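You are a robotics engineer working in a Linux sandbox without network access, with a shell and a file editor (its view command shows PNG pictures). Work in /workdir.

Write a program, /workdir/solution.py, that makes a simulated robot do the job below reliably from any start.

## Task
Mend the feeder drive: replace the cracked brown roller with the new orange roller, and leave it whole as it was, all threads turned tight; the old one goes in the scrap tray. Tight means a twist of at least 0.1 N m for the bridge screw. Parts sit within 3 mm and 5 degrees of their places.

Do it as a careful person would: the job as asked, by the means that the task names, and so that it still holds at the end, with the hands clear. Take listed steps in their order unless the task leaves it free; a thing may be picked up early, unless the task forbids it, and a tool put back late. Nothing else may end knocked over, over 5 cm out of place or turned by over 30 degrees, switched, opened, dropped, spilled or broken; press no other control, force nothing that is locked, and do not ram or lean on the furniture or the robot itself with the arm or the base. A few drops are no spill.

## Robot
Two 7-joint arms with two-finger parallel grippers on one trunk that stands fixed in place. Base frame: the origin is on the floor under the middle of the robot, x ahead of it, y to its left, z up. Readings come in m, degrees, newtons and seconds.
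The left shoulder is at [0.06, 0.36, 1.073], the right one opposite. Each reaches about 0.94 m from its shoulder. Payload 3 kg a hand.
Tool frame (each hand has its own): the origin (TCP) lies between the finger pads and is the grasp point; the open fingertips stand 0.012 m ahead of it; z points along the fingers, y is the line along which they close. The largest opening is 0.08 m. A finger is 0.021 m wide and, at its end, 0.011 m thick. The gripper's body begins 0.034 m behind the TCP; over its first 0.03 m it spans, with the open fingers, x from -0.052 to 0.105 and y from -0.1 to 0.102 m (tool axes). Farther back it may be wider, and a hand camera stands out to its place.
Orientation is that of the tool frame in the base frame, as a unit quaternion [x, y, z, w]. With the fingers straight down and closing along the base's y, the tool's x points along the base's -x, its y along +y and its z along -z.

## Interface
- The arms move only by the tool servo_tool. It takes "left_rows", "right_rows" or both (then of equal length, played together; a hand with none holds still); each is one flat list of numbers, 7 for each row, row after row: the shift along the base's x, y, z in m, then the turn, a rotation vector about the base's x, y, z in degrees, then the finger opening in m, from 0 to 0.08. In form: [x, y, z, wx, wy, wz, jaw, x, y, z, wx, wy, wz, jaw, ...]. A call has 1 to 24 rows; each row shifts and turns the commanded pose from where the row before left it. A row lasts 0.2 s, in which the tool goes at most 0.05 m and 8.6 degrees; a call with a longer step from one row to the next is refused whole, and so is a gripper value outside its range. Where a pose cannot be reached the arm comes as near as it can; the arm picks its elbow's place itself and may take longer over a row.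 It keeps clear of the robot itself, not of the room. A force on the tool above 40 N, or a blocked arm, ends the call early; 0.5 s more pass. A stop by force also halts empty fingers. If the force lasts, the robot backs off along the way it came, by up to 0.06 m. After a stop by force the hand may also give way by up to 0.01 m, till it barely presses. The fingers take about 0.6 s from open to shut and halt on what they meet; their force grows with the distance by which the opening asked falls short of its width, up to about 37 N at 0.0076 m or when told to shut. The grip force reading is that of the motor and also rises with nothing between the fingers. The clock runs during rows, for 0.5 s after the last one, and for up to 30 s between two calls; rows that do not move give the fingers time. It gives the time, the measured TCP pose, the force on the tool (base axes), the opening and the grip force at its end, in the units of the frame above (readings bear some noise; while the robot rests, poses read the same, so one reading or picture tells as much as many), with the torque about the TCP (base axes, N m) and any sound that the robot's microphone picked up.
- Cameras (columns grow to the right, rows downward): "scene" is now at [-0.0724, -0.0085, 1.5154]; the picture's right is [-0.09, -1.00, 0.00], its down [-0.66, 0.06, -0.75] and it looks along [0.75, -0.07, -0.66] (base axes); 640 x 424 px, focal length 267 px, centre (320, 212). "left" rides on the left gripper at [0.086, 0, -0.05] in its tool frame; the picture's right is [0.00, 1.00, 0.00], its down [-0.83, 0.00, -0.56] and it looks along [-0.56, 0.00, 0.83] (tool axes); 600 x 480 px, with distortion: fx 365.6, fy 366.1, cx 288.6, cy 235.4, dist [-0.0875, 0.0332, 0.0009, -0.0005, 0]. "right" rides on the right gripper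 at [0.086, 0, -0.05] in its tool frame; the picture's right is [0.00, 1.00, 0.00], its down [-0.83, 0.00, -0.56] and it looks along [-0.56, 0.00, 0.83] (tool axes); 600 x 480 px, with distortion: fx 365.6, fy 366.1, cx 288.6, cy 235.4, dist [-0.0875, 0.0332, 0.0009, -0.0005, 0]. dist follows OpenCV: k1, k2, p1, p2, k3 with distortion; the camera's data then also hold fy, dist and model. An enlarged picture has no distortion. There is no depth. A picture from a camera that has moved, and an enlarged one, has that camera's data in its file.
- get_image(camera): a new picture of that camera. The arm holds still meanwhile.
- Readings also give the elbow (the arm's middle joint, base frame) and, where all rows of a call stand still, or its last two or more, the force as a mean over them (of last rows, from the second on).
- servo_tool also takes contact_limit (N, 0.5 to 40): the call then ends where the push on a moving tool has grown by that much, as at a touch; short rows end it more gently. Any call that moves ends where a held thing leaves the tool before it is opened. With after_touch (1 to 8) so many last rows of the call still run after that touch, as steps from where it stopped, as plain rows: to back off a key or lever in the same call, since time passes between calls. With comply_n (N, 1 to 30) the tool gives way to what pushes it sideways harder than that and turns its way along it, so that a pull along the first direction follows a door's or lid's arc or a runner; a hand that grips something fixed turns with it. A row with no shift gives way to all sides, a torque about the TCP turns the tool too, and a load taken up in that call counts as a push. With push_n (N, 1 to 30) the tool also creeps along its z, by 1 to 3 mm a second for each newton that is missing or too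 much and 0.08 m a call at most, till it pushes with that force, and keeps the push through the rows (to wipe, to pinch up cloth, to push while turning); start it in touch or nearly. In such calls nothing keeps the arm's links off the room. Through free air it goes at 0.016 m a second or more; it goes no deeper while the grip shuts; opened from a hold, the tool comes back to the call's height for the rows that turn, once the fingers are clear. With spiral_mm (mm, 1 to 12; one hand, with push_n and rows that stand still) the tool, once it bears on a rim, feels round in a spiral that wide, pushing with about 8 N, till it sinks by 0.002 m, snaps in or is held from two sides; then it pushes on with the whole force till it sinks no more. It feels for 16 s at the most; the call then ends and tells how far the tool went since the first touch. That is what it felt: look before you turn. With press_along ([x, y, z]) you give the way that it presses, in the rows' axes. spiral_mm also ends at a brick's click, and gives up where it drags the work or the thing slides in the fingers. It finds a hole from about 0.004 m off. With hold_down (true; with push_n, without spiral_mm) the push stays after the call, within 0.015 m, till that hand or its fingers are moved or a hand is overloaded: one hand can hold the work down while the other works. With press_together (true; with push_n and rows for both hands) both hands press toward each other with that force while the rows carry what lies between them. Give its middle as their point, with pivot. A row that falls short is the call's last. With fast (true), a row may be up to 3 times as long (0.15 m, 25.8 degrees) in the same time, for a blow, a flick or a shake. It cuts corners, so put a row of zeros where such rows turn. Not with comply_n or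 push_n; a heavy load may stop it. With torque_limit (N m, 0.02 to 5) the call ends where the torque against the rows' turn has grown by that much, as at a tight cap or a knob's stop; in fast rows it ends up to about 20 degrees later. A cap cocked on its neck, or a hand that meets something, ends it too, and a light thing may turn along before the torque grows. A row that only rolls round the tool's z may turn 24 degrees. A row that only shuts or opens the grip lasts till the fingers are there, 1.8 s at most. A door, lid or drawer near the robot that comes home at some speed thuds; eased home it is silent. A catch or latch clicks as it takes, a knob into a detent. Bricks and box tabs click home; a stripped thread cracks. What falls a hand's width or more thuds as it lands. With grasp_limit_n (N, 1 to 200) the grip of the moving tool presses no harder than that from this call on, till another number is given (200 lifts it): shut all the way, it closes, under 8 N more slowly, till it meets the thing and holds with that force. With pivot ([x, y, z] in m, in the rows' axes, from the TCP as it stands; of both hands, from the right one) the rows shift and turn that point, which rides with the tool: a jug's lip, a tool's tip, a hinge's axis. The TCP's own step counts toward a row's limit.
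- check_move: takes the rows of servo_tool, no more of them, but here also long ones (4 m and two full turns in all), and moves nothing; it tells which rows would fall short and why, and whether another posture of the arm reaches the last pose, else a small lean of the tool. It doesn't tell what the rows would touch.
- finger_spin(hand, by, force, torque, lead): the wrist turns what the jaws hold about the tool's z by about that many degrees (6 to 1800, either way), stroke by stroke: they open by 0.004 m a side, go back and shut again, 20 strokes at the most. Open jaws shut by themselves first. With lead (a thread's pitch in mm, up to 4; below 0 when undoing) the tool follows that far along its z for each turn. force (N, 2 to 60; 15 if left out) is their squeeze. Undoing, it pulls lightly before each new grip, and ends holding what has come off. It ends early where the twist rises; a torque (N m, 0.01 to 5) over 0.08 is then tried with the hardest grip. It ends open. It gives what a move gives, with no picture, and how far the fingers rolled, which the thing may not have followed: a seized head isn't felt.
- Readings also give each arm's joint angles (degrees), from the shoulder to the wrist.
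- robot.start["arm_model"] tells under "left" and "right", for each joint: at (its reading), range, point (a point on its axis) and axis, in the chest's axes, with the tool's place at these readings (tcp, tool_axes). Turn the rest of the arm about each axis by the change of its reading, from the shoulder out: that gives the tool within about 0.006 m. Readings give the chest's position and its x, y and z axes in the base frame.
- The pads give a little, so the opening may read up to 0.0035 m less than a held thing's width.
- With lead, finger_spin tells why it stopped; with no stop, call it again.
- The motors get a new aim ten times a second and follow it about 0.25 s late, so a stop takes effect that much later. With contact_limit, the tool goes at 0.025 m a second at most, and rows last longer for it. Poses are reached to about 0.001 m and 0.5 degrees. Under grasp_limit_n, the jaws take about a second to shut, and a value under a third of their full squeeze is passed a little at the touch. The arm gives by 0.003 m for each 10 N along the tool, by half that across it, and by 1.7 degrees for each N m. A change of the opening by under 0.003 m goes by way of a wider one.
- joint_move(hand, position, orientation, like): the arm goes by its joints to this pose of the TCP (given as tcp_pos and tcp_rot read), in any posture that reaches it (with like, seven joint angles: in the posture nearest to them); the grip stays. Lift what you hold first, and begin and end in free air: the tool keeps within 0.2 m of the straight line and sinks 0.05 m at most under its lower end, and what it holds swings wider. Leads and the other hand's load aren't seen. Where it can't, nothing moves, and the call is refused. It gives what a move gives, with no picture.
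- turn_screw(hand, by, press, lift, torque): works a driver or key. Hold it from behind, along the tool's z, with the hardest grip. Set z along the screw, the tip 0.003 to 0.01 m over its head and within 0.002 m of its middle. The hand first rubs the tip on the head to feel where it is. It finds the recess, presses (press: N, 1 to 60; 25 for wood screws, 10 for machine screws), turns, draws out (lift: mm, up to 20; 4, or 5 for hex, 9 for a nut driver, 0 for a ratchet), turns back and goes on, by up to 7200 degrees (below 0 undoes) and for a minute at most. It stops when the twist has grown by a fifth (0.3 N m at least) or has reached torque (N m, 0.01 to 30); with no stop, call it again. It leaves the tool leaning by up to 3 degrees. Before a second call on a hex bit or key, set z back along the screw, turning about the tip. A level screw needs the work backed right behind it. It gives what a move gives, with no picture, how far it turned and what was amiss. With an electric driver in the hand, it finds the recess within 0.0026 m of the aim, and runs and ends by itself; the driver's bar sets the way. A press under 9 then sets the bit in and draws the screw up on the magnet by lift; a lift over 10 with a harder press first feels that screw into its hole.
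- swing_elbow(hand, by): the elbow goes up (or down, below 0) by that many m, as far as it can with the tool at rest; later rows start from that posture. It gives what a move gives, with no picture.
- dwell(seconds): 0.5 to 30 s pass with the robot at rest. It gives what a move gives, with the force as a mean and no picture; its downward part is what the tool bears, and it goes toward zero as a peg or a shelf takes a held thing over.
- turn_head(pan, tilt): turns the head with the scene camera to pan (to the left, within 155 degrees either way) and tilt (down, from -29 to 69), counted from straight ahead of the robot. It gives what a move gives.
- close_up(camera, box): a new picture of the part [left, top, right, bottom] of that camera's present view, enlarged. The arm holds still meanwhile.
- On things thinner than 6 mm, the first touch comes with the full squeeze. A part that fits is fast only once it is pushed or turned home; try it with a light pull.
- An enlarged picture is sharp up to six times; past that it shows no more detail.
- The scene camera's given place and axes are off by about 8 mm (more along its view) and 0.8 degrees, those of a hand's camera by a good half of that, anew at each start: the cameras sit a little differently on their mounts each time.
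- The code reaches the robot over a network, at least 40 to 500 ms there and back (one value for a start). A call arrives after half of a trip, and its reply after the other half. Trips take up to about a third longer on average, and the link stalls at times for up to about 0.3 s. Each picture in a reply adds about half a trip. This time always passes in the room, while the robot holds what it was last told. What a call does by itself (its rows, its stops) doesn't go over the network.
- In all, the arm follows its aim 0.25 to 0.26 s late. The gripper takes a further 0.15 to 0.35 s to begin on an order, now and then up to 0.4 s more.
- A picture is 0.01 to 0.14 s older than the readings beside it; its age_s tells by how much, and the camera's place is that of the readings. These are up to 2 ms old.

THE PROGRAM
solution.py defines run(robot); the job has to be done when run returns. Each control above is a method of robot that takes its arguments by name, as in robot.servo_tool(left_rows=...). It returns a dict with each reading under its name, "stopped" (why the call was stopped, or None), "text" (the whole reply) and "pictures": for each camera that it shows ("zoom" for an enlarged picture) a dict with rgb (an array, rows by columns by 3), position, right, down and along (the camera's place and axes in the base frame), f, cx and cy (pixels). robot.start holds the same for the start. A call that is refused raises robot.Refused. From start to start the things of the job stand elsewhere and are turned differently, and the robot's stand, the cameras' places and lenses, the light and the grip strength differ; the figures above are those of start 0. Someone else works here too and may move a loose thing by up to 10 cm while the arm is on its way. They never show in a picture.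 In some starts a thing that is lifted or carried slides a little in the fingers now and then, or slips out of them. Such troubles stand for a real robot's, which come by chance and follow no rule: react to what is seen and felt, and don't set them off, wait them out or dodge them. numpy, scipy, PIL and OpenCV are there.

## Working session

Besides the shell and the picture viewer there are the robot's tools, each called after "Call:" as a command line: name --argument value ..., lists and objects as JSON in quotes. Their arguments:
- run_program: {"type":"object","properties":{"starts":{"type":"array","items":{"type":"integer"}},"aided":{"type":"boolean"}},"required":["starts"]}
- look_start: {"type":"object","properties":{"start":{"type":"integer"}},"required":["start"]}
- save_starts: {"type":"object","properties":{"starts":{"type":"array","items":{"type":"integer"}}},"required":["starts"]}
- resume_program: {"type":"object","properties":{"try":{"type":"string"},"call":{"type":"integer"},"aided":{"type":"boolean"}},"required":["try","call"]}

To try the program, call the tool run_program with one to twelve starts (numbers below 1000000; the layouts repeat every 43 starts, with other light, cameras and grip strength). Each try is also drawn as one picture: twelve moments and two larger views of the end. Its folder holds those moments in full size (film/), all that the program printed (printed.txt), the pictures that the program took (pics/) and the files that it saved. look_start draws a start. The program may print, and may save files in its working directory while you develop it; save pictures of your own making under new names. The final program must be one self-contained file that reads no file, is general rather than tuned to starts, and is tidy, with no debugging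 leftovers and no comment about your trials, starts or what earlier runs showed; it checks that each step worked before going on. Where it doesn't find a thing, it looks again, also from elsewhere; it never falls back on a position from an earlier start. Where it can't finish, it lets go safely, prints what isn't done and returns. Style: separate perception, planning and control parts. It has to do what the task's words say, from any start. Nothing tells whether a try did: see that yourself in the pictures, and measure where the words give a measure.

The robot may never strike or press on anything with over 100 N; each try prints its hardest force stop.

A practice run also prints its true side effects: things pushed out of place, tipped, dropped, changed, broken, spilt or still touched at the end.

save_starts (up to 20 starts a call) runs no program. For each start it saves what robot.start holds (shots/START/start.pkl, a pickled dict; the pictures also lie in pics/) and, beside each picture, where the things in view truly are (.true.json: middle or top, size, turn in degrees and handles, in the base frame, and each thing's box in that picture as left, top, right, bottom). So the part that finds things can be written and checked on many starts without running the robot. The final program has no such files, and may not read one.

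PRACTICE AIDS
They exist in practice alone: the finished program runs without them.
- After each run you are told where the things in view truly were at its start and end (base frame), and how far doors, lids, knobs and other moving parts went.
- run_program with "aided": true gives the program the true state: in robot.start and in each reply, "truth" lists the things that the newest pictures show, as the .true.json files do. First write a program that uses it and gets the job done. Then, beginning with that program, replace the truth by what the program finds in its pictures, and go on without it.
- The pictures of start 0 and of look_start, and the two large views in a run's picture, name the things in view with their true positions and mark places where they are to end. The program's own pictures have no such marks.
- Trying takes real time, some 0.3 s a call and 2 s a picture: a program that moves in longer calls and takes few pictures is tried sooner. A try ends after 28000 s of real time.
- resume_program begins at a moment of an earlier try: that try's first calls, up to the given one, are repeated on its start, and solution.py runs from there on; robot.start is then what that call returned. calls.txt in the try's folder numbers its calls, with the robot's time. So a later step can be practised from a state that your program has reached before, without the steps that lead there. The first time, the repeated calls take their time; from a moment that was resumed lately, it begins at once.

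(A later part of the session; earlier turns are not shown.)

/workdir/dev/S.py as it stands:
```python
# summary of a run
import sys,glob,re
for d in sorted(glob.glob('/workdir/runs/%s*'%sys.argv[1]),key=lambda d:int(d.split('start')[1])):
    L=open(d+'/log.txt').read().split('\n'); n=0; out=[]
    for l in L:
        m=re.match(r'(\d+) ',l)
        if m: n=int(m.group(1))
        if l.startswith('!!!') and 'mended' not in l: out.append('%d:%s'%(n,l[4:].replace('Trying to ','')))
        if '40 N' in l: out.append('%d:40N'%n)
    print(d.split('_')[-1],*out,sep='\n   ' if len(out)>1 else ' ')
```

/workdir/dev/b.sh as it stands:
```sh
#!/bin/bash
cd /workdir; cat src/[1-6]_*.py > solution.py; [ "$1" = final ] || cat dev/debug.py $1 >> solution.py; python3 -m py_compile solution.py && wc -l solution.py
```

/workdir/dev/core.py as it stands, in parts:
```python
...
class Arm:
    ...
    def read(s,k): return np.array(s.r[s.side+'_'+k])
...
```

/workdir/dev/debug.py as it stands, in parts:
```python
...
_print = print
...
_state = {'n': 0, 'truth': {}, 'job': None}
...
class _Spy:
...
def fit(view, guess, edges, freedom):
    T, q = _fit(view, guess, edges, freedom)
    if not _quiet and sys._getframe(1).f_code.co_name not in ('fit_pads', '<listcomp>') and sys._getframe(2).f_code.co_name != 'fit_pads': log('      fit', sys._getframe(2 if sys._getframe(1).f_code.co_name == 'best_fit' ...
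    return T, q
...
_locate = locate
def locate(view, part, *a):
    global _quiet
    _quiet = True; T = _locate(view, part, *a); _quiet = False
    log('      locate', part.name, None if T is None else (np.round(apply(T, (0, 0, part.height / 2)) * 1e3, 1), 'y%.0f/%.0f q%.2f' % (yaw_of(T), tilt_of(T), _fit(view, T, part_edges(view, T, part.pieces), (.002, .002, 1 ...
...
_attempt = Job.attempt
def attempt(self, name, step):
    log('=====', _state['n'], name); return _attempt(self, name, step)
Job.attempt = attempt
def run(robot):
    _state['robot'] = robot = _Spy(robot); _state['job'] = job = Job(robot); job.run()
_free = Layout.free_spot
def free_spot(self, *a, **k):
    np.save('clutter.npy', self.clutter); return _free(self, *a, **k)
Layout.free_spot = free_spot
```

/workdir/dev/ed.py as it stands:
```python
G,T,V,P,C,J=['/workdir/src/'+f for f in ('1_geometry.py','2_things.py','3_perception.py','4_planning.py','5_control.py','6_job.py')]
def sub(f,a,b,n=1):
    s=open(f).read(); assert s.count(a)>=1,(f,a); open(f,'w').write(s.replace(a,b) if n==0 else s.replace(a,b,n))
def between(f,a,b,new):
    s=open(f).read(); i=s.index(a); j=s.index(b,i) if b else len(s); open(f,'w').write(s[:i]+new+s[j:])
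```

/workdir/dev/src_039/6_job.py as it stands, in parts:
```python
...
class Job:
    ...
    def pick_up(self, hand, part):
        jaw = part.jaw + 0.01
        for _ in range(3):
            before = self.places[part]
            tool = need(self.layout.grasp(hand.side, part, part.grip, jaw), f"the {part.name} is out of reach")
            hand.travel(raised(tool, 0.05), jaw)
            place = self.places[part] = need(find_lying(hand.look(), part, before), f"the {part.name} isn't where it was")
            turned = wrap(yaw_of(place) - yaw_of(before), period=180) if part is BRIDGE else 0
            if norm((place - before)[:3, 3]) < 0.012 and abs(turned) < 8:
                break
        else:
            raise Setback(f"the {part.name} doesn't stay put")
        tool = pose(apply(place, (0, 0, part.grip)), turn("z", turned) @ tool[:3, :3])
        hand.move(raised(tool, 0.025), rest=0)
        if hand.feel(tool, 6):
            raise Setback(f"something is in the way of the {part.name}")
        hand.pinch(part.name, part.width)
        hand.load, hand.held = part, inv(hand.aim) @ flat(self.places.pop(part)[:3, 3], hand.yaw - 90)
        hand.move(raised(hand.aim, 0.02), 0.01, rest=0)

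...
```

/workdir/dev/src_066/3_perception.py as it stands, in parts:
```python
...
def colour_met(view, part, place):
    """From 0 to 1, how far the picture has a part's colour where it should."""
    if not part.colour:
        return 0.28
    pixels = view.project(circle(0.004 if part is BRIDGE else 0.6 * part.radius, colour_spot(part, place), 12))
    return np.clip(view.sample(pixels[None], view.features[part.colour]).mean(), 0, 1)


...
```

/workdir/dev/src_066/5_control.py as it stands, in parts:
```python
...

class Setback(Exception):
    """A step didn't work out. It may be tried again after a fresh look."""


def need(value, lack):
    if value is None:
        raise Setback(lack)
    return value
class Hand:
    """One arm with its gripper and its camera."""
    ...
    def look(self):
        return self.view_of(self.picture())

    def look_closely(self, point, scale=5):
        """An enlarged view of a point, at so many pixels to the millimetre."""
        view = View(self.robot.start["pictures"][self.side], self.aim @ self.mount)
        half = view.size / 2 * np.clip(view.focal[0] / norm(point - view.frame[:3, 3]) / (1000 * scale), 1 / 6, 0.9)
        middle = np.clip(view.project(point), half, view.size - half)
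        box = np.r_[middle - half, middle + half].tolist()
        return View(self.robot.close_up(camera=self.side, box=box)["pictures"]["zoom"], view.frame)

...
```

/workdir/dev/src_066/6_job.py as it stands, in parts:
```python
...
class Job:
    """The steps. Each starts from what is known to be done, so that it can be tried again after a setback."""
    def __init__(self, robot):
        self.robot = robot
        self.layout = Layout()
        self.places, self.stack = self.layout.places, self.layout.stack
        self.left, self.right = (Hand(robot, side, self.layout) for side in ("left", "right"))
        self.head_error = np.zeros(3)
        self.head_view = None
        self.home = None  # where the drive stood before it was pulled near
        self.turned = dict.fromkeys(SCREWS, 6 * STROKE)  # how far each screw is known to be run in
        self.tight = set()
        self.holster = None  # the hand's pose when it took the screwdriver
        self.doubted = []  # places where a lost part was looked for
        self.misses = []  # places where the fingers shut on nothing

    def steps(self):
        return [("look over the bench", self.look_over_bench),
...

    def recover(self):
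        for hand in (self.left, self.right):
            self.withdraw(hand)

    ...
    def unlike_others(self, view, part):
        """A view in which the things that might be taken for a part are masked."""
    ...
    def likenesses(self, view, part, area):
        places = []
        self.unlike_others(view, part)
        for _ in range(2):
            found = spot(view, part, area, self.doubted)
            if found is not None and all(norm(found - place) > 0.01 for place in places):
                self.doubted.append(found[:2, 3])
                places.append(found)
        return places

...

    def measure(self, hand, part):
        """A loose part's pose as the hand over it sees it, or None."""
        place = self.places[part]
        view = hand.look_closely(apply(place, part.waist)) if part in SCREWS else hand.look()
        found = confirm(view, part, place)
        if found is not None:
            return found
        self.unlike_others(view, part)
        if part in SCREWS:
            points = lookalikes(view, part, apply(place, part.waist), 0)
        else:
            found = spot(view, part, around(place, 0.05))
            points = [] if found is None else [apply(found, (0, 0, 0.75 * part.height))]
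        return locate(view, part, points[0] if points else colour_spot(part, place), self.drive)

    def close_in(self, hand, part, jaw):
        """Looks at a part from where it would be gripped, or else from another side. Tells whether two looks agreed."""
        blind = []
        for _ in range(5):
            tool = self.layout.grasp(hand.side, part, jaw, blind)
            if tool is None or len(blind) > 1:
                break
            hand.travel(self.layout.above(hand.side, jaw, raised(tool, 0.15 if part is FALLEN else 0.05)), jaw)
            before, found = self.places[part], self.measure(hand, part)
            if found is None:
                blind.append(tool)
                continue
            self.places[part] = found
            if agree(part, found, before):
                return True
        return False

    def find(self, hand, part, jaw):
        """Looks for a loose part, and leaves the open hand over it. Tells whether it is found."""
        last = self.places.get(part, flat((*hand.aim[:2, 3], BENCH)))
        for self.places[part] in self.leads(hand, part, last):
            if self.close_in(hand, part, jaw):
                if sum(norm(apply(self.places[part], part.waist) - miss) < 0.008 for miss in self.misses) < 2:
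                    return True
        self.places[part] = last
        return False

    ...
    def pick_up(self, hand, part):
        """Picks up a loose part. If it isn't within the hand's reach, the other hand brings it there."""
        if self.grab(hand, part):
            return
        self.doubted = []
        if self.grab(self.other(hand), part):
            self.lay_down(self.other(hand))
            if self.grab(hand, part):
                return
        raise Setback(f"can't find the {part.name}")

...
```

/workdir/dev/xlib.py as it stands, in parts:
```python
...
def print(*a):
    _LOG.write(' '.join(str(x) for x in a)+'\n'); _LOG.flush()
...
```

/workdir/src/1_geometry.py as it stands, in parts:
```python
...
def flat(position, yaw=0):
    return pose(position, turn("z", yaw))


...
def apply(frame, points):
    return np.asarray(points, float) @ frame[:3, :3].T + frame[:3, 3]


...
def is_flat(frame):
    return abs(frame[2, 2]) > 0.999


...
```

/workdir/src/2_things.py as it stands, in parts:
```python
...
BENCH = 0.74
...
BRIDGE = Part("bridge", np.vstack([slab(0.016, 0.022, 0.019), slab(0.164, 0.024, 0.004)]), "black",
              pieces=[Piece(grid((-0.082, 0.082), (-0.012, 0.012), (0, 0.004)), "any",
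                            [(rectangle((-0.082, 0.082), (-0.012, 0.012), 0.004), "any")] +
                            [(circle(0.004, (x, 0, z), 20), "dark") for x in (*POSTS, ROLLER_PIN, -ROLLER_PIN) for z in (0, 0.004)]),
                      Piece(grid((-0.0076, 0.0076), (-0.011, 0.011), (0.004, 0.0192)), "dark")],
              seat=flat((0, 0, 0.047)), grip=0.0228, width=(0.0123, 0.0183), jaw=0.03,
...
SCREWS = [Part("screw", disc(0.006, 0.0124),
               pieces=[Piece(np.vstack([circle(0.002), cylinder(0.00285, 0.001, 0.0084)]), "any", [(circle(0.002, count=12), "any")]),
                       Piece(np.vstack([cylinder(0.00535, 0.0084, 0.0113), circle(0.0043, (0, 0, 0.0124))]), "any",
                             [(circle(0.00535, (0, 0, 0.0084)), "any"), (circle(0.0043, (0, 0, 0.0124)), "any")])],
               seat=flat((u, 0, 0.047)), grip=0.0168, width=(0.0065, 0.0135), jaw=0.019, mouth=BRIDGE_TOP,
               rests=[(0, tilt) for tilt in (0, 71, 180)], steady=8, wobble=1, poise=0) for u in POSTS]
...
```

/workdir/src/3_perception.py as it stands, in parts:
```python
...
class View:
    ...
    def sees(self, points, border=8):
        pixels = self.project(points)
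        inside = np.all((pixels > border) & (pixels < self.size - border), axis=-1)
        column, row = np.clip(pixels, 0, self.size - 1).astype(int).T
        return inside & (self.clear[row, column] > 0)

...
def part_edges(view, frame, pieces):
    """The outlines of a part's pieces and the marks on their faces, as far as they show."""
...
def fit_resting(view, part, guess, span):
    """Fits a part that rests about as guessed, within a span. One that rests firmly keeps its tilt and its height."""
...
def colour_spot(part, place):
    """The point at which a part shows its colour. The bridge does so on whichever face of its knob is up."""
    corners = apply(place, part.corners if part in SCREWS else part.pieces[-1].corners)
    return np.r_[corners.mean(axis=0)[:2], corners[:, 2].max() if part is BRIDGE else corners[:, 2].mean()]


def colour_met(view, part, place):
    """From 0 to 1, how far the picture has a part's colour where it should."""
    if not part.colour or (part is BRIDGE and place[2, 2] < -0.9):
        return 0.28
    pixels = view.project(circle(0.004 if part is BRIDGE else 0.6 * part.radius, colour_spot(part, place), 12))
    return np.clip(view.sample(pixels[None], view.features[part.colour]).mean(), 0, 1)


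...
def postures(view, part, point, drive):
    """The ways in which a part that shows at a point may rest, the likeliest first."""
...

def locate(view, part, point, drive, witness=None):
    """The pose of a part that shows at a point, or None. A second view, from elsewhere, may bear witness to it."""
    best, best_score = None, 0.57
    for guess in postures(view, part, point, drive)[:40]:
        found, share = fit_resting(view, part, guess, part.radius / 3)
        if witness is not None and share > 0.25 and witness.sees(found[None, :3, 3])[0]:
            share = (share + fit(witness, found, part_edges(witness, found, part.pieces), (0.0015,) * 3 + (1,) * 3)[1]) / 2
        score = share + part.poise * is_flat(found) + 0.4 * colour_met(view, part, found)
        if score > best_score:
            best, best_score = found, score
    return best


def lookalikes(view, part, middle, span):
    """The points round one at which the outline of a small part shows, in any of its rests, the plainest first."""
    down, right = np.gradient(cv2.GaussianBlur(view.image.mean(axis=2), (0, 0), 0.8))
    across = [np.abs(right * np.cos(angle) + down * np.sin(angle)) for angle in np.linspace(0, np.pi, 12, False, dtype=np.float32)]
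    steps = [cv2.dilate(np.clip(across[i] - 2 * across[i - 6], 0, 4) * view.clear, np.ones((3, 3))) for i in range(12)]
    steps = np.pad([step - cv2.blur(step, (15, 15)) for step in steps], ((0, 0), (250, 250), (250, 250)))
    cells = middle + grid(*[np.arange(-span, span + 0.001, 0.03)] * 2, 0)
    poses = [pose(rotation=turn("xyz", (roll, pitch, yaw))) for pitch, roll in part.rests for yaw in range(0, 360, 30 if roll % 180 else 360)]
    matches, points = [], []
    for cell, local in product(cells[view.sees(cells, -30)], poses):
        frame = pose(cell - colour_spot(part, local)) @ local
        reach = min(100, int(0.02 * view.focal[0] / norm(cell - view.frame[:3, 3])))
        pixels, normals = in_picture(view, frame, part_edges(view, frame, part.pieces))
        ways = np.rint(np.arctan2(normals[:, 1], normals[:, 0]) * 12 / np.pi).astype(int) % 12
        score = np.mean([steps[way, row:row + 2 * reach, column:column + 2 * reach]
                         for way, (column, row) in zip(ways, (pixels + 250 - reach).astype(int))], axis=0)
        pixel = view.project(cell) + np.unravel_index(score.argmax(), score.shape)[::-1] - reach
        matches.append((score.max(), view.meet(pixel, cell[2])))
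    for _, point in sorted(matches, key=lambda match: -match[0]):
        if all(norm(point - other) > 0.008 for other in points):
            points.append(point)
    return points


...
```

```bash
cd /workdir; cat > /tmp/rw.py <<'E'
import pickle, numpy as np, itertools
R=pickle.load(open('/tmp/R.pkl','rb'))
print(len(R), sum(any(r[0] for r in rows) for i,rows in R))
res=[]
for cut,ww,fl,cw,cww,up in itertools.product((25,40,60,200),(0,.5,.65),(0,.04,.08),(0,.2,.4),(0,.2,.4),(0,.05,.1,.2)):
    n=0
    for i,rows in R:
        rows=rows[:cut]
        if not rows: continue
        sc=[(1-ww)*r[2]+ww*r[3]+fl*r[6]+cw*r[4]+cww*r[5]-up*(r[7]>150) for r in rows]
        n+=rows[int(np.argmax(sc))][0]
    res.append((n,cut,ww,fl,cw,cww,up))
res.sort(reverse=True)
for cut in (25,40,60,200):
    print([r for r in res if r[1]==cut][:5]); print('  no witness',[r for r in res if r[1]==cut and r[2]==0 and r[5]==0][:3])
E
python3 /tmp/rw.py
```

```text
37 26
[(np.int64(23), 25, 0.5, 0.08, 0.4, 0.2, 0.2), (np.int64(23), 25, 0.5, 0.08, 0.2, 0.4, 0.2), (np.int64(23), 25, 0.5, 0.08, 0.2, 0.4, 0.1), (np.int64(23), 25, 0.5, 0.08, 0.2, 0.4, 0.05), (np.int64(23), 25, 0.5, 0.08, 0.2, 0.2, 0.2)]
  no witness [(np.int64(20), 25, 0, 0.08, 0.2, 0, 0.2), (np.int64(20), 25, 0, 0.04, 0.2, 0, 0.2), (np.int64(20), 25, 0, 0, 0.2, 0, 0.2)]
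[(np.int64(23), 40, 0.5, 0.08, 0.2, 0.4, 0.1), (np.int64(23), 40, 0.5, 0.08, 0.2, 0.4, 0.05), (np.int64(23), 40, 0.5, 0.08, 0.2, 0.2, 0.1), (np.int64(23), 40, 0.5, 0.08, 0, 0.4, 0.1), (np.int64(23), 40, 0.5, 0.08, 0, 0.4, 0.05)]
  no witness [(np.int64(20), 40, 0, 0, 0.4, 0, 0.1), (np.int64(19), 40, 0, 0.08, 0.4, 0, 0.2), (np.int64(19), 40, 0, 0.08, 0.4, 0, 0.1)]
[(np.int64(24), 60, 0.5, 0.08, 0.2, 0.4, 0.1), (np.int64(24), 60, 0.5, 0.08, 0.2, 0.4, 0.05), (np.int64(24), 60, 0.5, 0.08, 0.2, 0.2, 0.1), (np.int64(24), 60, 0.5, 0.08, 0, 0.4, 0.1), (np.int64(24), 60, 0.5, 0.08, 0, 0.4, 0.05)]
  no witness [(np.int64(20), 60, 0, 0.04, 0.4, 0, 0.05), (np.int64(20), 60, 0, 0, 0.4, 0, 0.1), (np.int64(20), 60, 0, 0, 0.4, 0, 0.05)]
[(np.int64(24), 200, 0.5, 0.08, 0.2, 0.4, 0.1), (np.int64(24), 200, 0.5, 0.08, 0.2, 0.4, 0.05), (np.int64(24), 200, 0.5, 0.08, 0.2, 0.2, 0.1), (np.int64(24), 200, 0.5, 0.08, 0, 0.4, 0.1), (np.int64(24), 200, 0.5, 0.08, 0, 0.4, 0.05)]
  no witness [(np.int64(19), 200, 0, 0.04, 0.4, 0, 0.05), (np.int64(19), 200, 0, 0, 0.4, 0, 0.1), (np.int64(19), 200, 0, 0, 0.4, 0, 0.05)]
```

```bash
cd /workdir; cat > /tmp/p.py <<'E'
exec(open('/workdir/dev/ed.py').read())
sub(V,"    if not part.colour or (part is BRIDGE and place[2, 2] < -0.9):\n        return 0.28\n","    if not part.colour:\n        return 0.28\n")
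between(V,"def locate(","def lookalikes(",'''def locate(view, part, point, drive, witness=None):
    """The pose of a part that shows at a point, or None. A second view, from elsewhere, may bear witness to it."""
    best, best_score = None, 0.57
    for guess in postures(view, part, point, drive)[:30]:
        found, share = fit_resting(view, part, guess, part.radius / 3)
        score = share + 0.4 * colour_met(view, part, found)
        if part.oblong and witness is not None and share > 0.2 and witness.sees(found[None, :3, 3])[0]:
            seconded = fit(witness, found, part_edges(witness, found, part.pieces), (0.0015,) * 3 + (1,) * 3)[1]
            score = (score + seconded + 0.4 * colour_met(witness, part, found)) / 2
        score += part.poise * is_flat(found)
        if score > best_score:
            best, best_score = found, score
    return best


''')
sub(C,'''class Setback(Exception):
    """A step didn't work out. It may be tried again after a fresh look."""
''','''class Setback(Exception):
    """A step didn't work out. It may be tried again after a fresh look."""


class Lost(Setback):
    """A thorough search hasn't turned up a part."""
''')
between(J,"    def attempt(","    def recover(",'''    def attempt(self, name, step):
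        setbacks = []
        while len(setbacks) < 7 and setbacks.count(Lost) < 2:
            try:
                if setbacks:
                    self.recover()
                step()
                return True
            except (Setback, self.robot.Refused) as setback:
                print(f"Trying to {name}: {setback}")
                setbacks.append(type(setback))
        return False

''')
sub(J,'''raise Setback(f"can't find the {part.name}")''','''raise Lost(f"can't find the {part.name}")''')
sub(J,"        self.misses = []  # places where the fingers shut on nothing\n","        self.misses = []  # places where the fingers shut on nothing\n        self.witness = None  # the view in which the part being looked for last showed\n")
sub(J,"        places = []\n        self.unlike_others(view, part)\n","        places, self.witness = [], self.unlike_others(view, part)\n")
sub(J,"        return locate(view, part, points[0] if points else colour_spot(part, place), self.drive)","        return locate(view, part, points[0] if points else colour_spot(part, place), self.drive, self.witness)")
sub(J,'''    def measure(self, hand, part):
        """A loose part's pose as the hand over it sees it, or None."""
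        place = self.places[part]
        view = hand.look_closely(apply(place, part.waist)) if part in SCREWS else hand.look()
''','''    def measure(self, view, part):
        """A loose part's pose in a view from over it, or None."""
        place = self.places[part]
''')
sub(J,'''            before, found = self.places[part], self.measure(hand, part)
            if found is None:
                blind.append(tool)
                continue
            self.places[part] = found
''','''            before = self.places[part]
            view = hand.look_closely(apply(before, part.waist)) if part in SCREWS else hand.look()
            found = self.measure(view, part)
            if found is None:
                blind.append(tool)
                continue
            self.places[part], self.witness = found, view
''')
sub(J,'''        last = self.places.get(part, flat((*hand.aim[:2, 3], BENCH)))
''','''        last, self.witness = self.places.get(part, flat((*hand.aim[:2, 3], BENCH))), None
''')
E
python3 /tmp/p.py
cat >> dev/debug.py <<'E'
import time as _time
_T0 = _time.time(); _CAP = 900
_picture = Hand.picture
def _capped(f):
    def g(self, *a, **k):
        if _time.time() - _state.setdefault('t0', _time.time()) > _CAP: print('TIME CAP'); raise _Cap()
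        return f(self, *a, **k)
    return g
class _Cap(BaseException): pass
Hand.picture = _capped(Hand.picture); Hand.look_closely = _capped(Hand.look_closely)
def run(robot):
    _state['t0'] = _time.time(); _state['robot'] = robot = _Spy(robot); _state['job'] = job = Job(robot)
    try: job.run()
    except _Cap: pass
    _print('real %.0f s, calls %d' % (_time.time() - _state['t0'], _state['n']))
E
dev/b.sh
```

```text
1985 solution.py
```

Call:
run_program --starts '[20,21,22,23,24,25]' --aided true

```text
start 20: the program ran to its end; ended at 888 s after 464 calls; force stops 1, the hardest at 40 N; side effects: none; picture: runs/067_start20/film.png
truly, at the start (base frame, m): feeder drive base middle [0.746, -0.09, 0.767], turned -102.0 degrees; tape sprocket middle [0.751, -0.068, 0.772], turned -102.0 degrees; new orange roller middle [0.768, -0.287, 0.749], turned 46.0 degrees; brass spacer middle [0.741, -0.112, 0.781], turned -102.0 degrees; steel bridge middle [0.746, -0.09, 0.797], turned -102.0 degrees; bridge screw middle [0.761, -0.021, 0.789], turned -102.0 degrees; bridge screw middle [0.731, -0.158, 0.789], turned -102.0 degrees; cracked brown roller middle [0.741, -0.112, 0.768], turned -102.0 degrees; scrap top [0.85, 0.2, 0.744], turned -90.0 degrees; cross screwdriver middle [0.832, -0.355, 0.846], turned -107.0 degrees; scrap tray middle [0.85, 0.2, 0.755], turned -90.0 degrees
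truly, at the end (base frame, m): feeder drive base middle [0.744, -0.089, 0.767], turned -102.0 degrees; tape sprocket middle [0.749, -0.067, 0.772], turned -102.0 degrees; new orange roller middle [0.739, -0.111, 0.768], turned 98.0 degrees; brass spacer middle [0.739, -0.111, 0.781], turned -100.0 degrees; steel bridge middle [0.744, -0.09, 0.797], turned -103.0 degrees; bridge screw middle [0.759, -0.021, 0.789], turned 121.0 degrees; bridge screw middle [0.729, -0.158, 0.789], turned -149.0 degrees; cracked brown roller middle [0.855, 0.197, 0.753], turned -72.0 degrees; scrap top [0.85, 0.2, 0.744], turned -90.0 degrees; cross screwdriver middle [0.826, -0.357, 0.846], turned -44.0 degrees
The feeder drive is mended.
real 707 s, calls 464

start 21: the program ran to its end; ended at 957 s after 358 calls; force stops 0; side effects: none; picture: runs/067_start21/film.png
truly, at the start (base frame, m): feeder drive base middle [0.759, -0.086, 0.767], turned -63.0 degrees; tape sprocket middle [0.748, -0.066, 0.772], turned -63.0 degrees; new orange roller middle [0.688, -0.341, 0.749], turned 118.0 degrees; brass spacer middle [0.769, -0.106, 0.781], turned -63.0 degrees; steel bridge middle [0.759, -0.086, 0.797], turned -63.0 degrees; bridge screw middle [0.727, -0.024, 0.789], turned -63.0 degrees; bridge screw middle [0.79, -0.149, 0.789], turned -63.0 degrees; cracked brown roller middle [0.769, -0.106, 0.768], turned -63.0 degrees; scrap top [0.8, 0.25, 0.744], turned -90.0 degrees; cross screwdriver middle [0.782, -0.305, 0.846], turned -107.0 degrees; scrap tray middle [0.8, 0.25, 0.755], turned -90.0 degrees
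truly, at the end (base frame, m): feeder drive base middle [0.739, -0.086, 0.767], turned -63.0 degrees; tape sprocket middle [0.729, -0.065, 0.772], turned -63.0 degrees; new orange roller middle [0.688, -0.341, 0.749], turned 118.0 degrees; brass spacer middle [0.749, -0.106, 0.781], turned -63.0 degrees; steel bridge middle [0.708, -0.129, 0.767], turned -58.0 degrees; bridge screw middle [0.659, -0.245, 0.746], turned -65.0 degrees; bridge screw middle [0.706, -0.424, 0.746], turned 85.0 degrees; cracked brown roller middle [0.749, -0.106, 0.768], turned -63.0 degrees; scrap top [0.8, 0.25, 0.744], turned -90.0 degrees; cross screwdriver middle [0.782, -0.305, 0.846], turned -107.0 degrees
Trying to take off the bridge: the bridge slipped out of the fingers
Trying to take off the bridge: can't find the bridge
Trying to take off the bridge: can't find the bridge
Not done: take off the bridge; take off the spacer; take off the cracked roller; put the cracked roller in the scrap tray; put on the new roller; put on the spacer; put on the bridge; put in the first screw; put in the second screw; tighten the screws; put the screwdriver back; put the drive back in its place
real 720 s, calls 358

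start 22: the program ran to its end; ended at 934 s after 511 calls; force stops 0; side effects: none; picture: runs/067_start22/film.png
truly, at the start (base frame, m): feeder drive base middle [0.801, -0.075, 0.767], turned -61.0 degrees; tape sprocket middle [0.79, -0.056, 0.772], turned -61.0 degrees; new orange roller middle [0.723, -0.267, 0.749], turned -133.0 degrees; brass spacer middle [0.811, -0.095, 0.781], turned -61.0 degrees; steel bridge middle [0.801, -0.075, 0.797], turned -61.0 degrees; bridge screw middle [0.767, -0.014, 0.789], turned -61.0 degrees; bridge screw middle [0.834, -0.137, 0.789], turned -61.0 degrees; cracked brown roller middle [0.811, -0.095, 0.768], turned -61.0 degrees; scrap top [0.776, 0.151, 0.744], turned 0.0 degrees; cross screwdriver middle [0.882, -0.255, 0.846], turned -107.0 degrees; scrap tray middle [0.776, 0.151, 0.755], turned 0.0 degrees
truly, at the end (base frame, m): feeder drive base middle [0.798, -0.078, 0.767], turned -63.0 degrees; tape sprocket middle [0.787, -0.058, 0.772], turned -63.0 degrees; new orange roller middle [0.807, -0.098, 0.768], turned -56.0 degrees; brass spacer middle [0.807, -0.098, 0.781], turned -51.0 degrees; steel bridge middle [0.797, -0.078, 0.797], turned -63.0 degrees; bridge screw middle [0.766, -0.015, 0.789], turned -63.0 degrees; bridge screw middle [0.829, -0.14, 0.789], turned 78.0 degrees; cracked brown roller middle [0.769, 0.149, 0.753], turned -152.0 degrees; scrap top [0.777, 0.15, 0.744], turned 0.0 degrees
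The feeder drive is mended.
real 780 s, calls 511

start 23: the program ran to its end; ended at 854 s after 409 calls; force stops 1, the hardest at 40 N; side effects: none; picture: runs/067_start23/film.png
truly, at the start (base frame, m): feeder drive base middle [0.727, -0.057, 0.767], turned -65.0 degrees; tape sprocket middle [0.718, -0.036, 0.772], turned -65.0 degrees; new orange roller middle [0.73, -0.272, 0.749], turned 5.0 degrees; brass spacer middle [0.736, -0.077, 0.781], turned -65.0 degrees; steel bridge middle [0.727, -0.057, 0.797], turned -65.0 degrees; bridge screw middle [0.698, 0.007, 0.789], turned -65.0 degrees; bridge screw middle [0.756, -0.121, 0.789], turned -65.0 degrees; cracked brown roller middle [0.736, -0.077, 0.768], turned -65.0 degrees; scrap top [0.85, 0.2, 0.744], turned -90.0 degrees; cross screwdriver middle [0.832, -0.355, 0.846], turned -107.0 degrees; scrap tray middle [0.85, 0.2, 0.755], turned -90.0 degrees
truly, at the end (base frame, m): feeder drive base middle [0.726, -0.059, 0.767], turned -67.0 degrees; tape sprocket middle [0.717, -0.039, 0.772], turned -67.0 degrees; new orange roller middle [0.735, -0.08, 0.768], turned 92.0 degrees; brass spacer middle [0.735, -0.08, 0.781], turned -61.0 degrees; steel bridge middle [0.726, -0.06, 0.797], turned -67.0 degrees; bridge screw middle [0.753, -0.124, 0.789], turned 127.0 degrees; cracked brown roller middle [0.856, 0.197, 0.753], turned -143.0 degrees; scrap top [0.85, 0.2, 0.744], turned -90.0 degrees
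The feeder drive is mended.
real 640 s, calls 409

start 24: the program ran to its end; ended at 1061 s after 573 calls; force stops 0; side effects: none; picture: runs/067_start24/film.png
truly, at the start (base frame, m): feeder drive base middle [0.746, -0.063, 0.767], turned -92.0 degrees; tape sprocket middle [0.747, -0.04, 0.772], turned -92.0 degrees; new orange roller middle [0.737, -0.253, 0.749], turned 113.0 degrees; brass spacer middle [0.745, -0.085, 0.781], turned -92.0 degrees; steel bridge middle [0.746, -0.063, 0.797], turned -92.0 degrees; bridge screw middle [0.748, 0.007, 0.789], turned -92.0 degrees; bridge screw middle [0.744, -0.133, 0.789], turned -92.0 degrees; cracked brown roller middle [0.745, -0.085, 0.768], turned -92.0 degrees; scrap top [0.85, 0.25, 0.744], turned -90.0 degrees; cross screwdriver middle [0.832, -0.305, 0.846], turned -107.0 degrees; scrap tray middle [0.85, 0.25, 0.755], turned -90.0 degrees
truly, at the end (base frame, m): feeder drive base middle [0.745, -0.065, 0.767], turned -91.0 degrees; tape sprocket middle [0.745, -0.042, 0.772], turned -91.0 degrees; new orange roller middle [0.745, -0.088, 0.768], turned 162.0 degrees; brass spacer middle [0.745, -0.087, 0.781], turned -111.0 degrees; steel bridge middle [0.746, -0.065, 0.797], turned -92.0 degrees; bridge screw middle [0.744, -0.135, 0.789], turned 142.0 degrees; cracked brown roller middle [0.853, 0.249, 0.753], turned 177.0 degrees; scrap top [0.85, 0.25, 0.744], turned -90.0 degrees
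Trying to put in the first screw: the screw doesn't go on its pin
The feeder drive is mended.
real 838 s, calls 573

start 25: the program ran to its end; ended at 946 s after 473 calls; force stops 0; side effects: none; picture: runs/067_start25/film.png
truly, at the start (base frame, m): feeder drive base middle [0.682, -0.018, 0.767], turned -117.0 degrees; tape sprocket middle [0.692, 0.002, 0.772], turned -117.0 degrees; new orange roller middle [0.719, -0.214, 0.749], turned 102.0 degrees; brass spacer middle [0.671, -0.038, 0.781], turned -117.0 degrees; steel bridge middle [0.682, -0.018, 0.797], turned -117.0 degrees; bridge screw middle [0.714, 0.044, 0.789], turned -117.0 degrees; bridge screw middle [0.65, -0.08, 0.789], turned -117.0 degrees; cracked brown roller middle [0.671, -0.038, 0.768], turned -117.0 degrees; scrap top [0.8, 0.35, 0.744], turned -90.0 degrees; cross screwdriver middle [0.782, -0.205, 0.846], turned -107.0 degrees; scrap tray middle [0.8, 0.35, 0.755], turned -90.0 degrees
truly, at the end (base frame, m): feeder drive base middle [0.678, -0.017, 0.767], turned -118.0 degrees; tape sprocket middle [0.689, 0.002, 0.772], turned -118.0 degrees; new orange roller middle [0.668, -0.037, 0.768], turned 145.0 degrees; steel bridge middle [0.678, -0.017, 0.797], turned -119.0 degrees; bridge screw middle [0.645, -0.079, 0.789], turned -122.0 degrees; cracked brown roller middle [0.803, 0.347, 0.753], turned -120.0 degrees; scrap top [0.8, 0.35, 0.744], turned -90.0 degrees
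The feeder drive is mended.
real 726 s, calls 473
```

```bash
cd /workdir; sed -i 's/_CAP = 900/_CAP = 1400/' dev/debug.py; python3 dev/S.py 067; cat dev/L.sh; grep -n "slipped" runs/067_start21/log.txt; grep -v "^      T:" runs/067_start21/log.txt | awk '/slipped/{f=1} f' | grep -v "^[0-9]* [rl] " | cut -c1-150 | head -90
```

```text
start20 325:40N
start21
   151:take off the bridge: the bridge slipped out of the fingers
   248:take off the bridge: can't find the bridge
   356:take off the bridge: can't find the bridge
   358:Not done: take off the bridge; take off the spacer; take off the cracked roller; put the cracked roller in the scrap tray; put on the new roller; put on the spacer; put on the bridge; put in the first screw; put in the second screw; tighten the screws; put the screwdriver back; put the drive back in its place
start22
start23 304:40N
start24 368:put in the first screw: the screw doesn't go on its pin
start25
#!/bin/bash
# L.sh run [from] [to] : log lines between two call numbers
f=$(ls -d /workdir/runs/$1 2>/dev/null || ls -d /workdir/runs/$1* | tail -1)/log.txt
awk -v a=${2:-0} -v b=${3:-99999} -v T=${T:-0} '/^[0-9]+ /{n=$1} n>=a && n<=b && (T || !/^ +T:/)' $f | cut -c1-${W:-210}
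199:!!! Trying to take off the bridge: the bridge slipped out of the fingers
!!! Trying to take off the bridge: the bridge slipped out of the fingers
156 get_image right grab.find.leads
      search black [ 730. -183.  740.] y0 q0.35
      search black [ 730. -183.  740.] y0 q0.35
158 get_image right grab.find.leads
      search black [718. -79. 740.] y0 q0.24
      search black [718. -79. 740.] y0 q0.24
160 get_image right grab.find.leads
      search black [724. -97. 740.] y0 q0.23
      search black [724. -97. 740.] y0 q0.23
163 get_image right grab.find.leads
      search black [ 744. -167.  740.] y0 q0.27
      search black [ 744. -167.  740.] y0 q0.27
166 get_image right grab.find.leads
      search black [724. -89. 740.] y0 q0.24
      search black [724. -89. 740.] y0 q0.24
168 get_image right grab.find.leads
      search black [718. -83. 740.] y0 q0.24
      search black [718. -83. 740.] y0 q0.24
171 get_image right grab.find.leads
      search black [ 732. -131.  740.] y0 q0.21
      search black [ 732. -131.  740.] y0 q0.21
174 get_image right grab.find.leads
      search black [ 732. -145.  740.] y0 q0.47
      search black [ 732. -145.  740.] y0 q0.47
176 get_image right grab.find.close_in
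      fit fit_part [ 736.6 -149.6  754.4] y-1.0/0.0 q0.06 d [ 4.7 -4.1 -1.9]
      fit fit_part [ 737.1 -150.1  755.1] y-0.8/0.0 q0.06 d [ 0.5 -0.6  0.7]
      search black [ 778. -117.  740.] y0 q0.89
      locate bridge None
178 get_image right grab.find.close_in
      fit fit_part [ 735.3 -147.   758.1] y-0.7/0.0 q0.03 d [ 3.4 -1.5  1.8]
      fit fit_part [ 739.4 -147.   758. ] y-0.1/0.0 q0.04 d [ 4.1  0.  -0.1]
      search black [ 782. -103.  740.] y0 q0.52
      locate bridge None
181 close_up scene find.leads.overviews
      search black [ 778. -155.  740.] y0 q1.25
      search black [ 778. -155.  740.] y0 q1.25
184 get_image right grab.find.close_in
      fit fit_part [ 770.2 -152.7  761.1] y2.2/0.0 q0.06 d [-7.7  2.8  4.8]
      fit fit_part [ 770.1 -152.2  760.3] y3.2/0.0 q0.06 d [-0.   0.5 -0.8]
      search black [ 788. -115.  740.] y0 q0.00
      locate bridge None
186 get_image right grab.find.close_in
      fit fit_part [ 771.6 -153.8  753.7] y0.9/0.0 q0.03 d [-6.3  1.7 -2.6]
      fit fit_part [ 770.  -152.2  750.2] y0.8/0.0 q0.05 d [-1.6  1.7 -3.5]
      search black [ 740. -143.  740.] y0 q0.25
      locate bridge None
189 get_image right find.leads.overviews
      search black [728. -81. 740.] y0 q0.27
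      search black [728. -81. 740.] y0 q0.27
193 get_image right find.leads.overviews
      search black [1002. -139.  740.] y0 q0.54
      search black [ 778. -155.  740.] y0 q0.84
198 get_image right grab.find.close_in
      fit fit_part [ 769.8 -158.1  759.2] y0.4/0.0 q0.06 d [-8.1 -2.6  2.9]
      fit fit_part [ 769.6 -159.8  761.8] y0.6/0.0 q0.04 d [-0.2 -1.7  2.6]
      search black [ 728. -107.  740.] y0 q0.03
      locate bridge None
200 get_image right grab.find.close_in
      fit fit_part [ 772.6 -154.9  757.7] y1.8/0.0 q0.03 d [-5.3  0.6  1.4]
      fit fit_part [ 766.8 -155.6  758.5] y1.2/0.0 q0.04 d [-5.8 -0.5  0.8]
      search black [ 740. -145.  740.] y0 q0.23
      locate bridge None
204 get_image left find.leads.overviews
      search black [1000.  -99.  740.] y0 q0.48
      search black [996.  19. 740.] y0 q0.37
208 get_image left grab.find.leads
      search black [ 774. -149.  740.] y0 q1.01
      search black [ 774. -149.  740.] y0 q1.01
210 get_image left grab.find.leads
      search black [710. -13. 740.] y0 q0.31
      search black [710. -13. 740.] y0 q0.31
212 get_image left grab.find.leads
      search black [ 714. -153.  740.] y0 q0.43
      search black [ 714. -153.  740.] y0 q0.43
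215 get_image left grab.find.close_in
      fit fit_part [ 714.9 -155.7  756.9] y-0.7/0.0 q0.09 d [ 1.  -2.2  0.6]
      fit fit_part [ 714.8 -154.8  757.7] y-0.7/0.0 q0.09 d [-0.1  0.8  0.8]
      search black [ 726. -171.  740.] y0 q0.80
      locate bridge (array([ 711.9, -133.6,  768.4]), 'y123/179 q0.62')
217 get_image left grab.find.leads
      search black [692. -85. 740.] y0 q0.23
      search black [692. -85. 740.] y0 q0.23
220 get_image left grab.find.leads
      search black [722. -89. 740.] y0 q0.25
      search black [722. -89. 740.] y0 q0.25
222 get_image left grab.find.leads
      search black [714. -13. 740.] y0 q0.36
      search black [712. -95. 740.] y0 q0.22
```

```bash
cd /workdir; cat dev/t41.py; ls runs/067_start21/pics | head -80; grep "T:" runs/067_start21/log.txt | tail -1
```

```text
exec(open('/workdir/dev/lib.py').read())
import sys
ims=[]
for a in sys.argv[1:]:
    run,ns=a.split(':'); ns=[int(x) for x in ns.split(',')]
    for m,v in runviews(run):
        if m['n'] in ns:
            im=Image.fromarray(v.image.astype(np.uint8)); im=im.resize((400,320),Image.LANCZOS); ImageDraw.Draw(im).text((3,3),f"{run} {m['n']} {v.size}",fill=(255,255,0)); ims.append(im)
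sheet(ims,4)
000_left.json
000_left.png
000_right.json
000_right.png
000_scene.json
000_scene.png
006_scene.json
006_scene.png
007_zoom.json
007_zoom.png
010_right.json
010_right.png
012_right.json
012_right.png
015_right.json
015_right.png
018_zoom.json
018_zoom.png
022_right.json
022_right.png
033_right.json
033_right.png
035_right.json
035_right.png
103_right.json
103_right.png
119_right.json
119_right.png
165_right.json
165_right.png
177_right.json
177_right.png
189_right.json
189_right.png
191_right.json
191_right.png
194_right.json
194_right.png
197_right.json
197_right.png
201_right.json
201_right.png
203_right.json
203_right.png
206_right.json
206_right.png
210_right.json
210_right.png
212_right.json
212_right.png
214_right.json
214_right.png
218_zoom.json
218_zoom.png
222_right.json
222_right.png
224_right.json
224_right.png
227_right.json
227_right.png
232_right.json
232_right.png
238_right.json
238_right.png
240_right.json
240_right.png
245_left.json
245_left.png
249_left.json
249_left.png
251_left.json
251_left.png
254_left.json
254_left.png
257_left.json
257_left.png
260_left.json
260_left.png
263_left.json
263_left.png
      T: basef [739, -86, 767] -63.0/0; rollern [688, -341, 749] 118.0/0; spacerb [749, -106, 781] -63.0/0; bridges [708, -129, 767] -58.0/180; screwb [659, -245, 746] -65.0/0; screwb [706, -424, 746] 85.0/0; rollerc [749, -106, 768] -63.0/0; screwdc [782, -305, 846] -107.0/87; trays [800, 250, 755] -90.0/0
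```

```bash
cd /workdir; python3 dev/t41.py 067_start21:156,158,160,163,174,176,178,181,184,208,212,215; W=200 dev/L.sh 067_start21 143 156
```

```text
143 r take_off.lay_down.move t269 [ 658.7 -244.4  797.4] y-3/0.6 F [-0.3, 0.3, 0.2] Mz -0.02 g 0.0183 j12,35,-1 
===== 143 take off the bridge
144 r take_off.sight_drive.travel t272 [737.9 -85.4 854.3] y27/0.2 F [0.6, 1.0, 0.0] Mz -0.03 g 0.0296 j17,47,6 
145 get_image right take_off.sight_drive
      search orange [ 562. -454.  740.] y0 q0.00
      fit fit_drive [739.2 -86.3 739.8] y-63.1/0.1 q0.91 d [ 1.1  0.2 -1.1]
146 r take_off.move t274 [741.2 -86.1 841.1] y27/0.3 F [-0.3, -0.1, 0.1] Mz 0.0 g 0.0296 j17,49,6 
147 r take_off.feel t276 [739.5 -86.5 812. ] y27/0.2 F [-0.4, 0.3, 0.0] Mz 0.01 g 0.0296 j17,52,6 
148 r take_off.grip t277 [739.2 -86.  811.7] y27/0.2 F [-1.9, 1.5, 0.3] Mz -0.01 g 0.0154 j17,52,6 
149 r take_off.unseat.feel t278 [739.1 -86.5 813.3] y27/0.5 F [-1.4, 3.2, -3.0] Mz -0.02 g 0.0154 j17,52,6 
150 r take_off.unseat.feel t280 [740.6 -87.3 826.9] y27/0.2 F [0.2, 0.1, -1.7] Mz 0.01 g 0.0154 j17,50,6 
151 r take_off.lay_down.travel t283 [ 751.9 -153.5  866.7] y27/0.3 F [-0.6, 0.5, 1.3] Mz 0.02 g 0.0 j12,44,6 stopped in row 9 (right hand): the held thing left the tool; the commanded pose is now the 
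!!! Trying to take off the bridge: the bridge slipped out of the fingers
152 l recover.withdraw.grip t284 [ 451.3  447.8 1080.2] y0/0.0 F [0.8, 0.3, -0.1] Mz 0.04 g 0.08 j-5,-26,-8 
153 r recover.withdraw.grip t285 [ 750.3 -154.5  864.3] y27/0.2 F [-0.6, -0.1, 0.0] Mz -0.01 g 0.0192 j12,44,6 
154 r recover.withdraw t287 [ 751.6 -152.5  914.8] y27/0.2 F [-0.2, -0.2, 1.1] Mz 0.02 g 0.0192 j12,40,6 
155 r find.leads.travel t289 [ 721.1 -154.   933.9] y-0/0.0 F [0.4, 1.0, 0.0] Mz 0.0 g 0.0797 j16,33,2 
156 get_image right grab.find.leads
      search black [ 730. -183.  740.] y0 q0.35
      search black [ 730. -183.  740.] y0 q0.35
```

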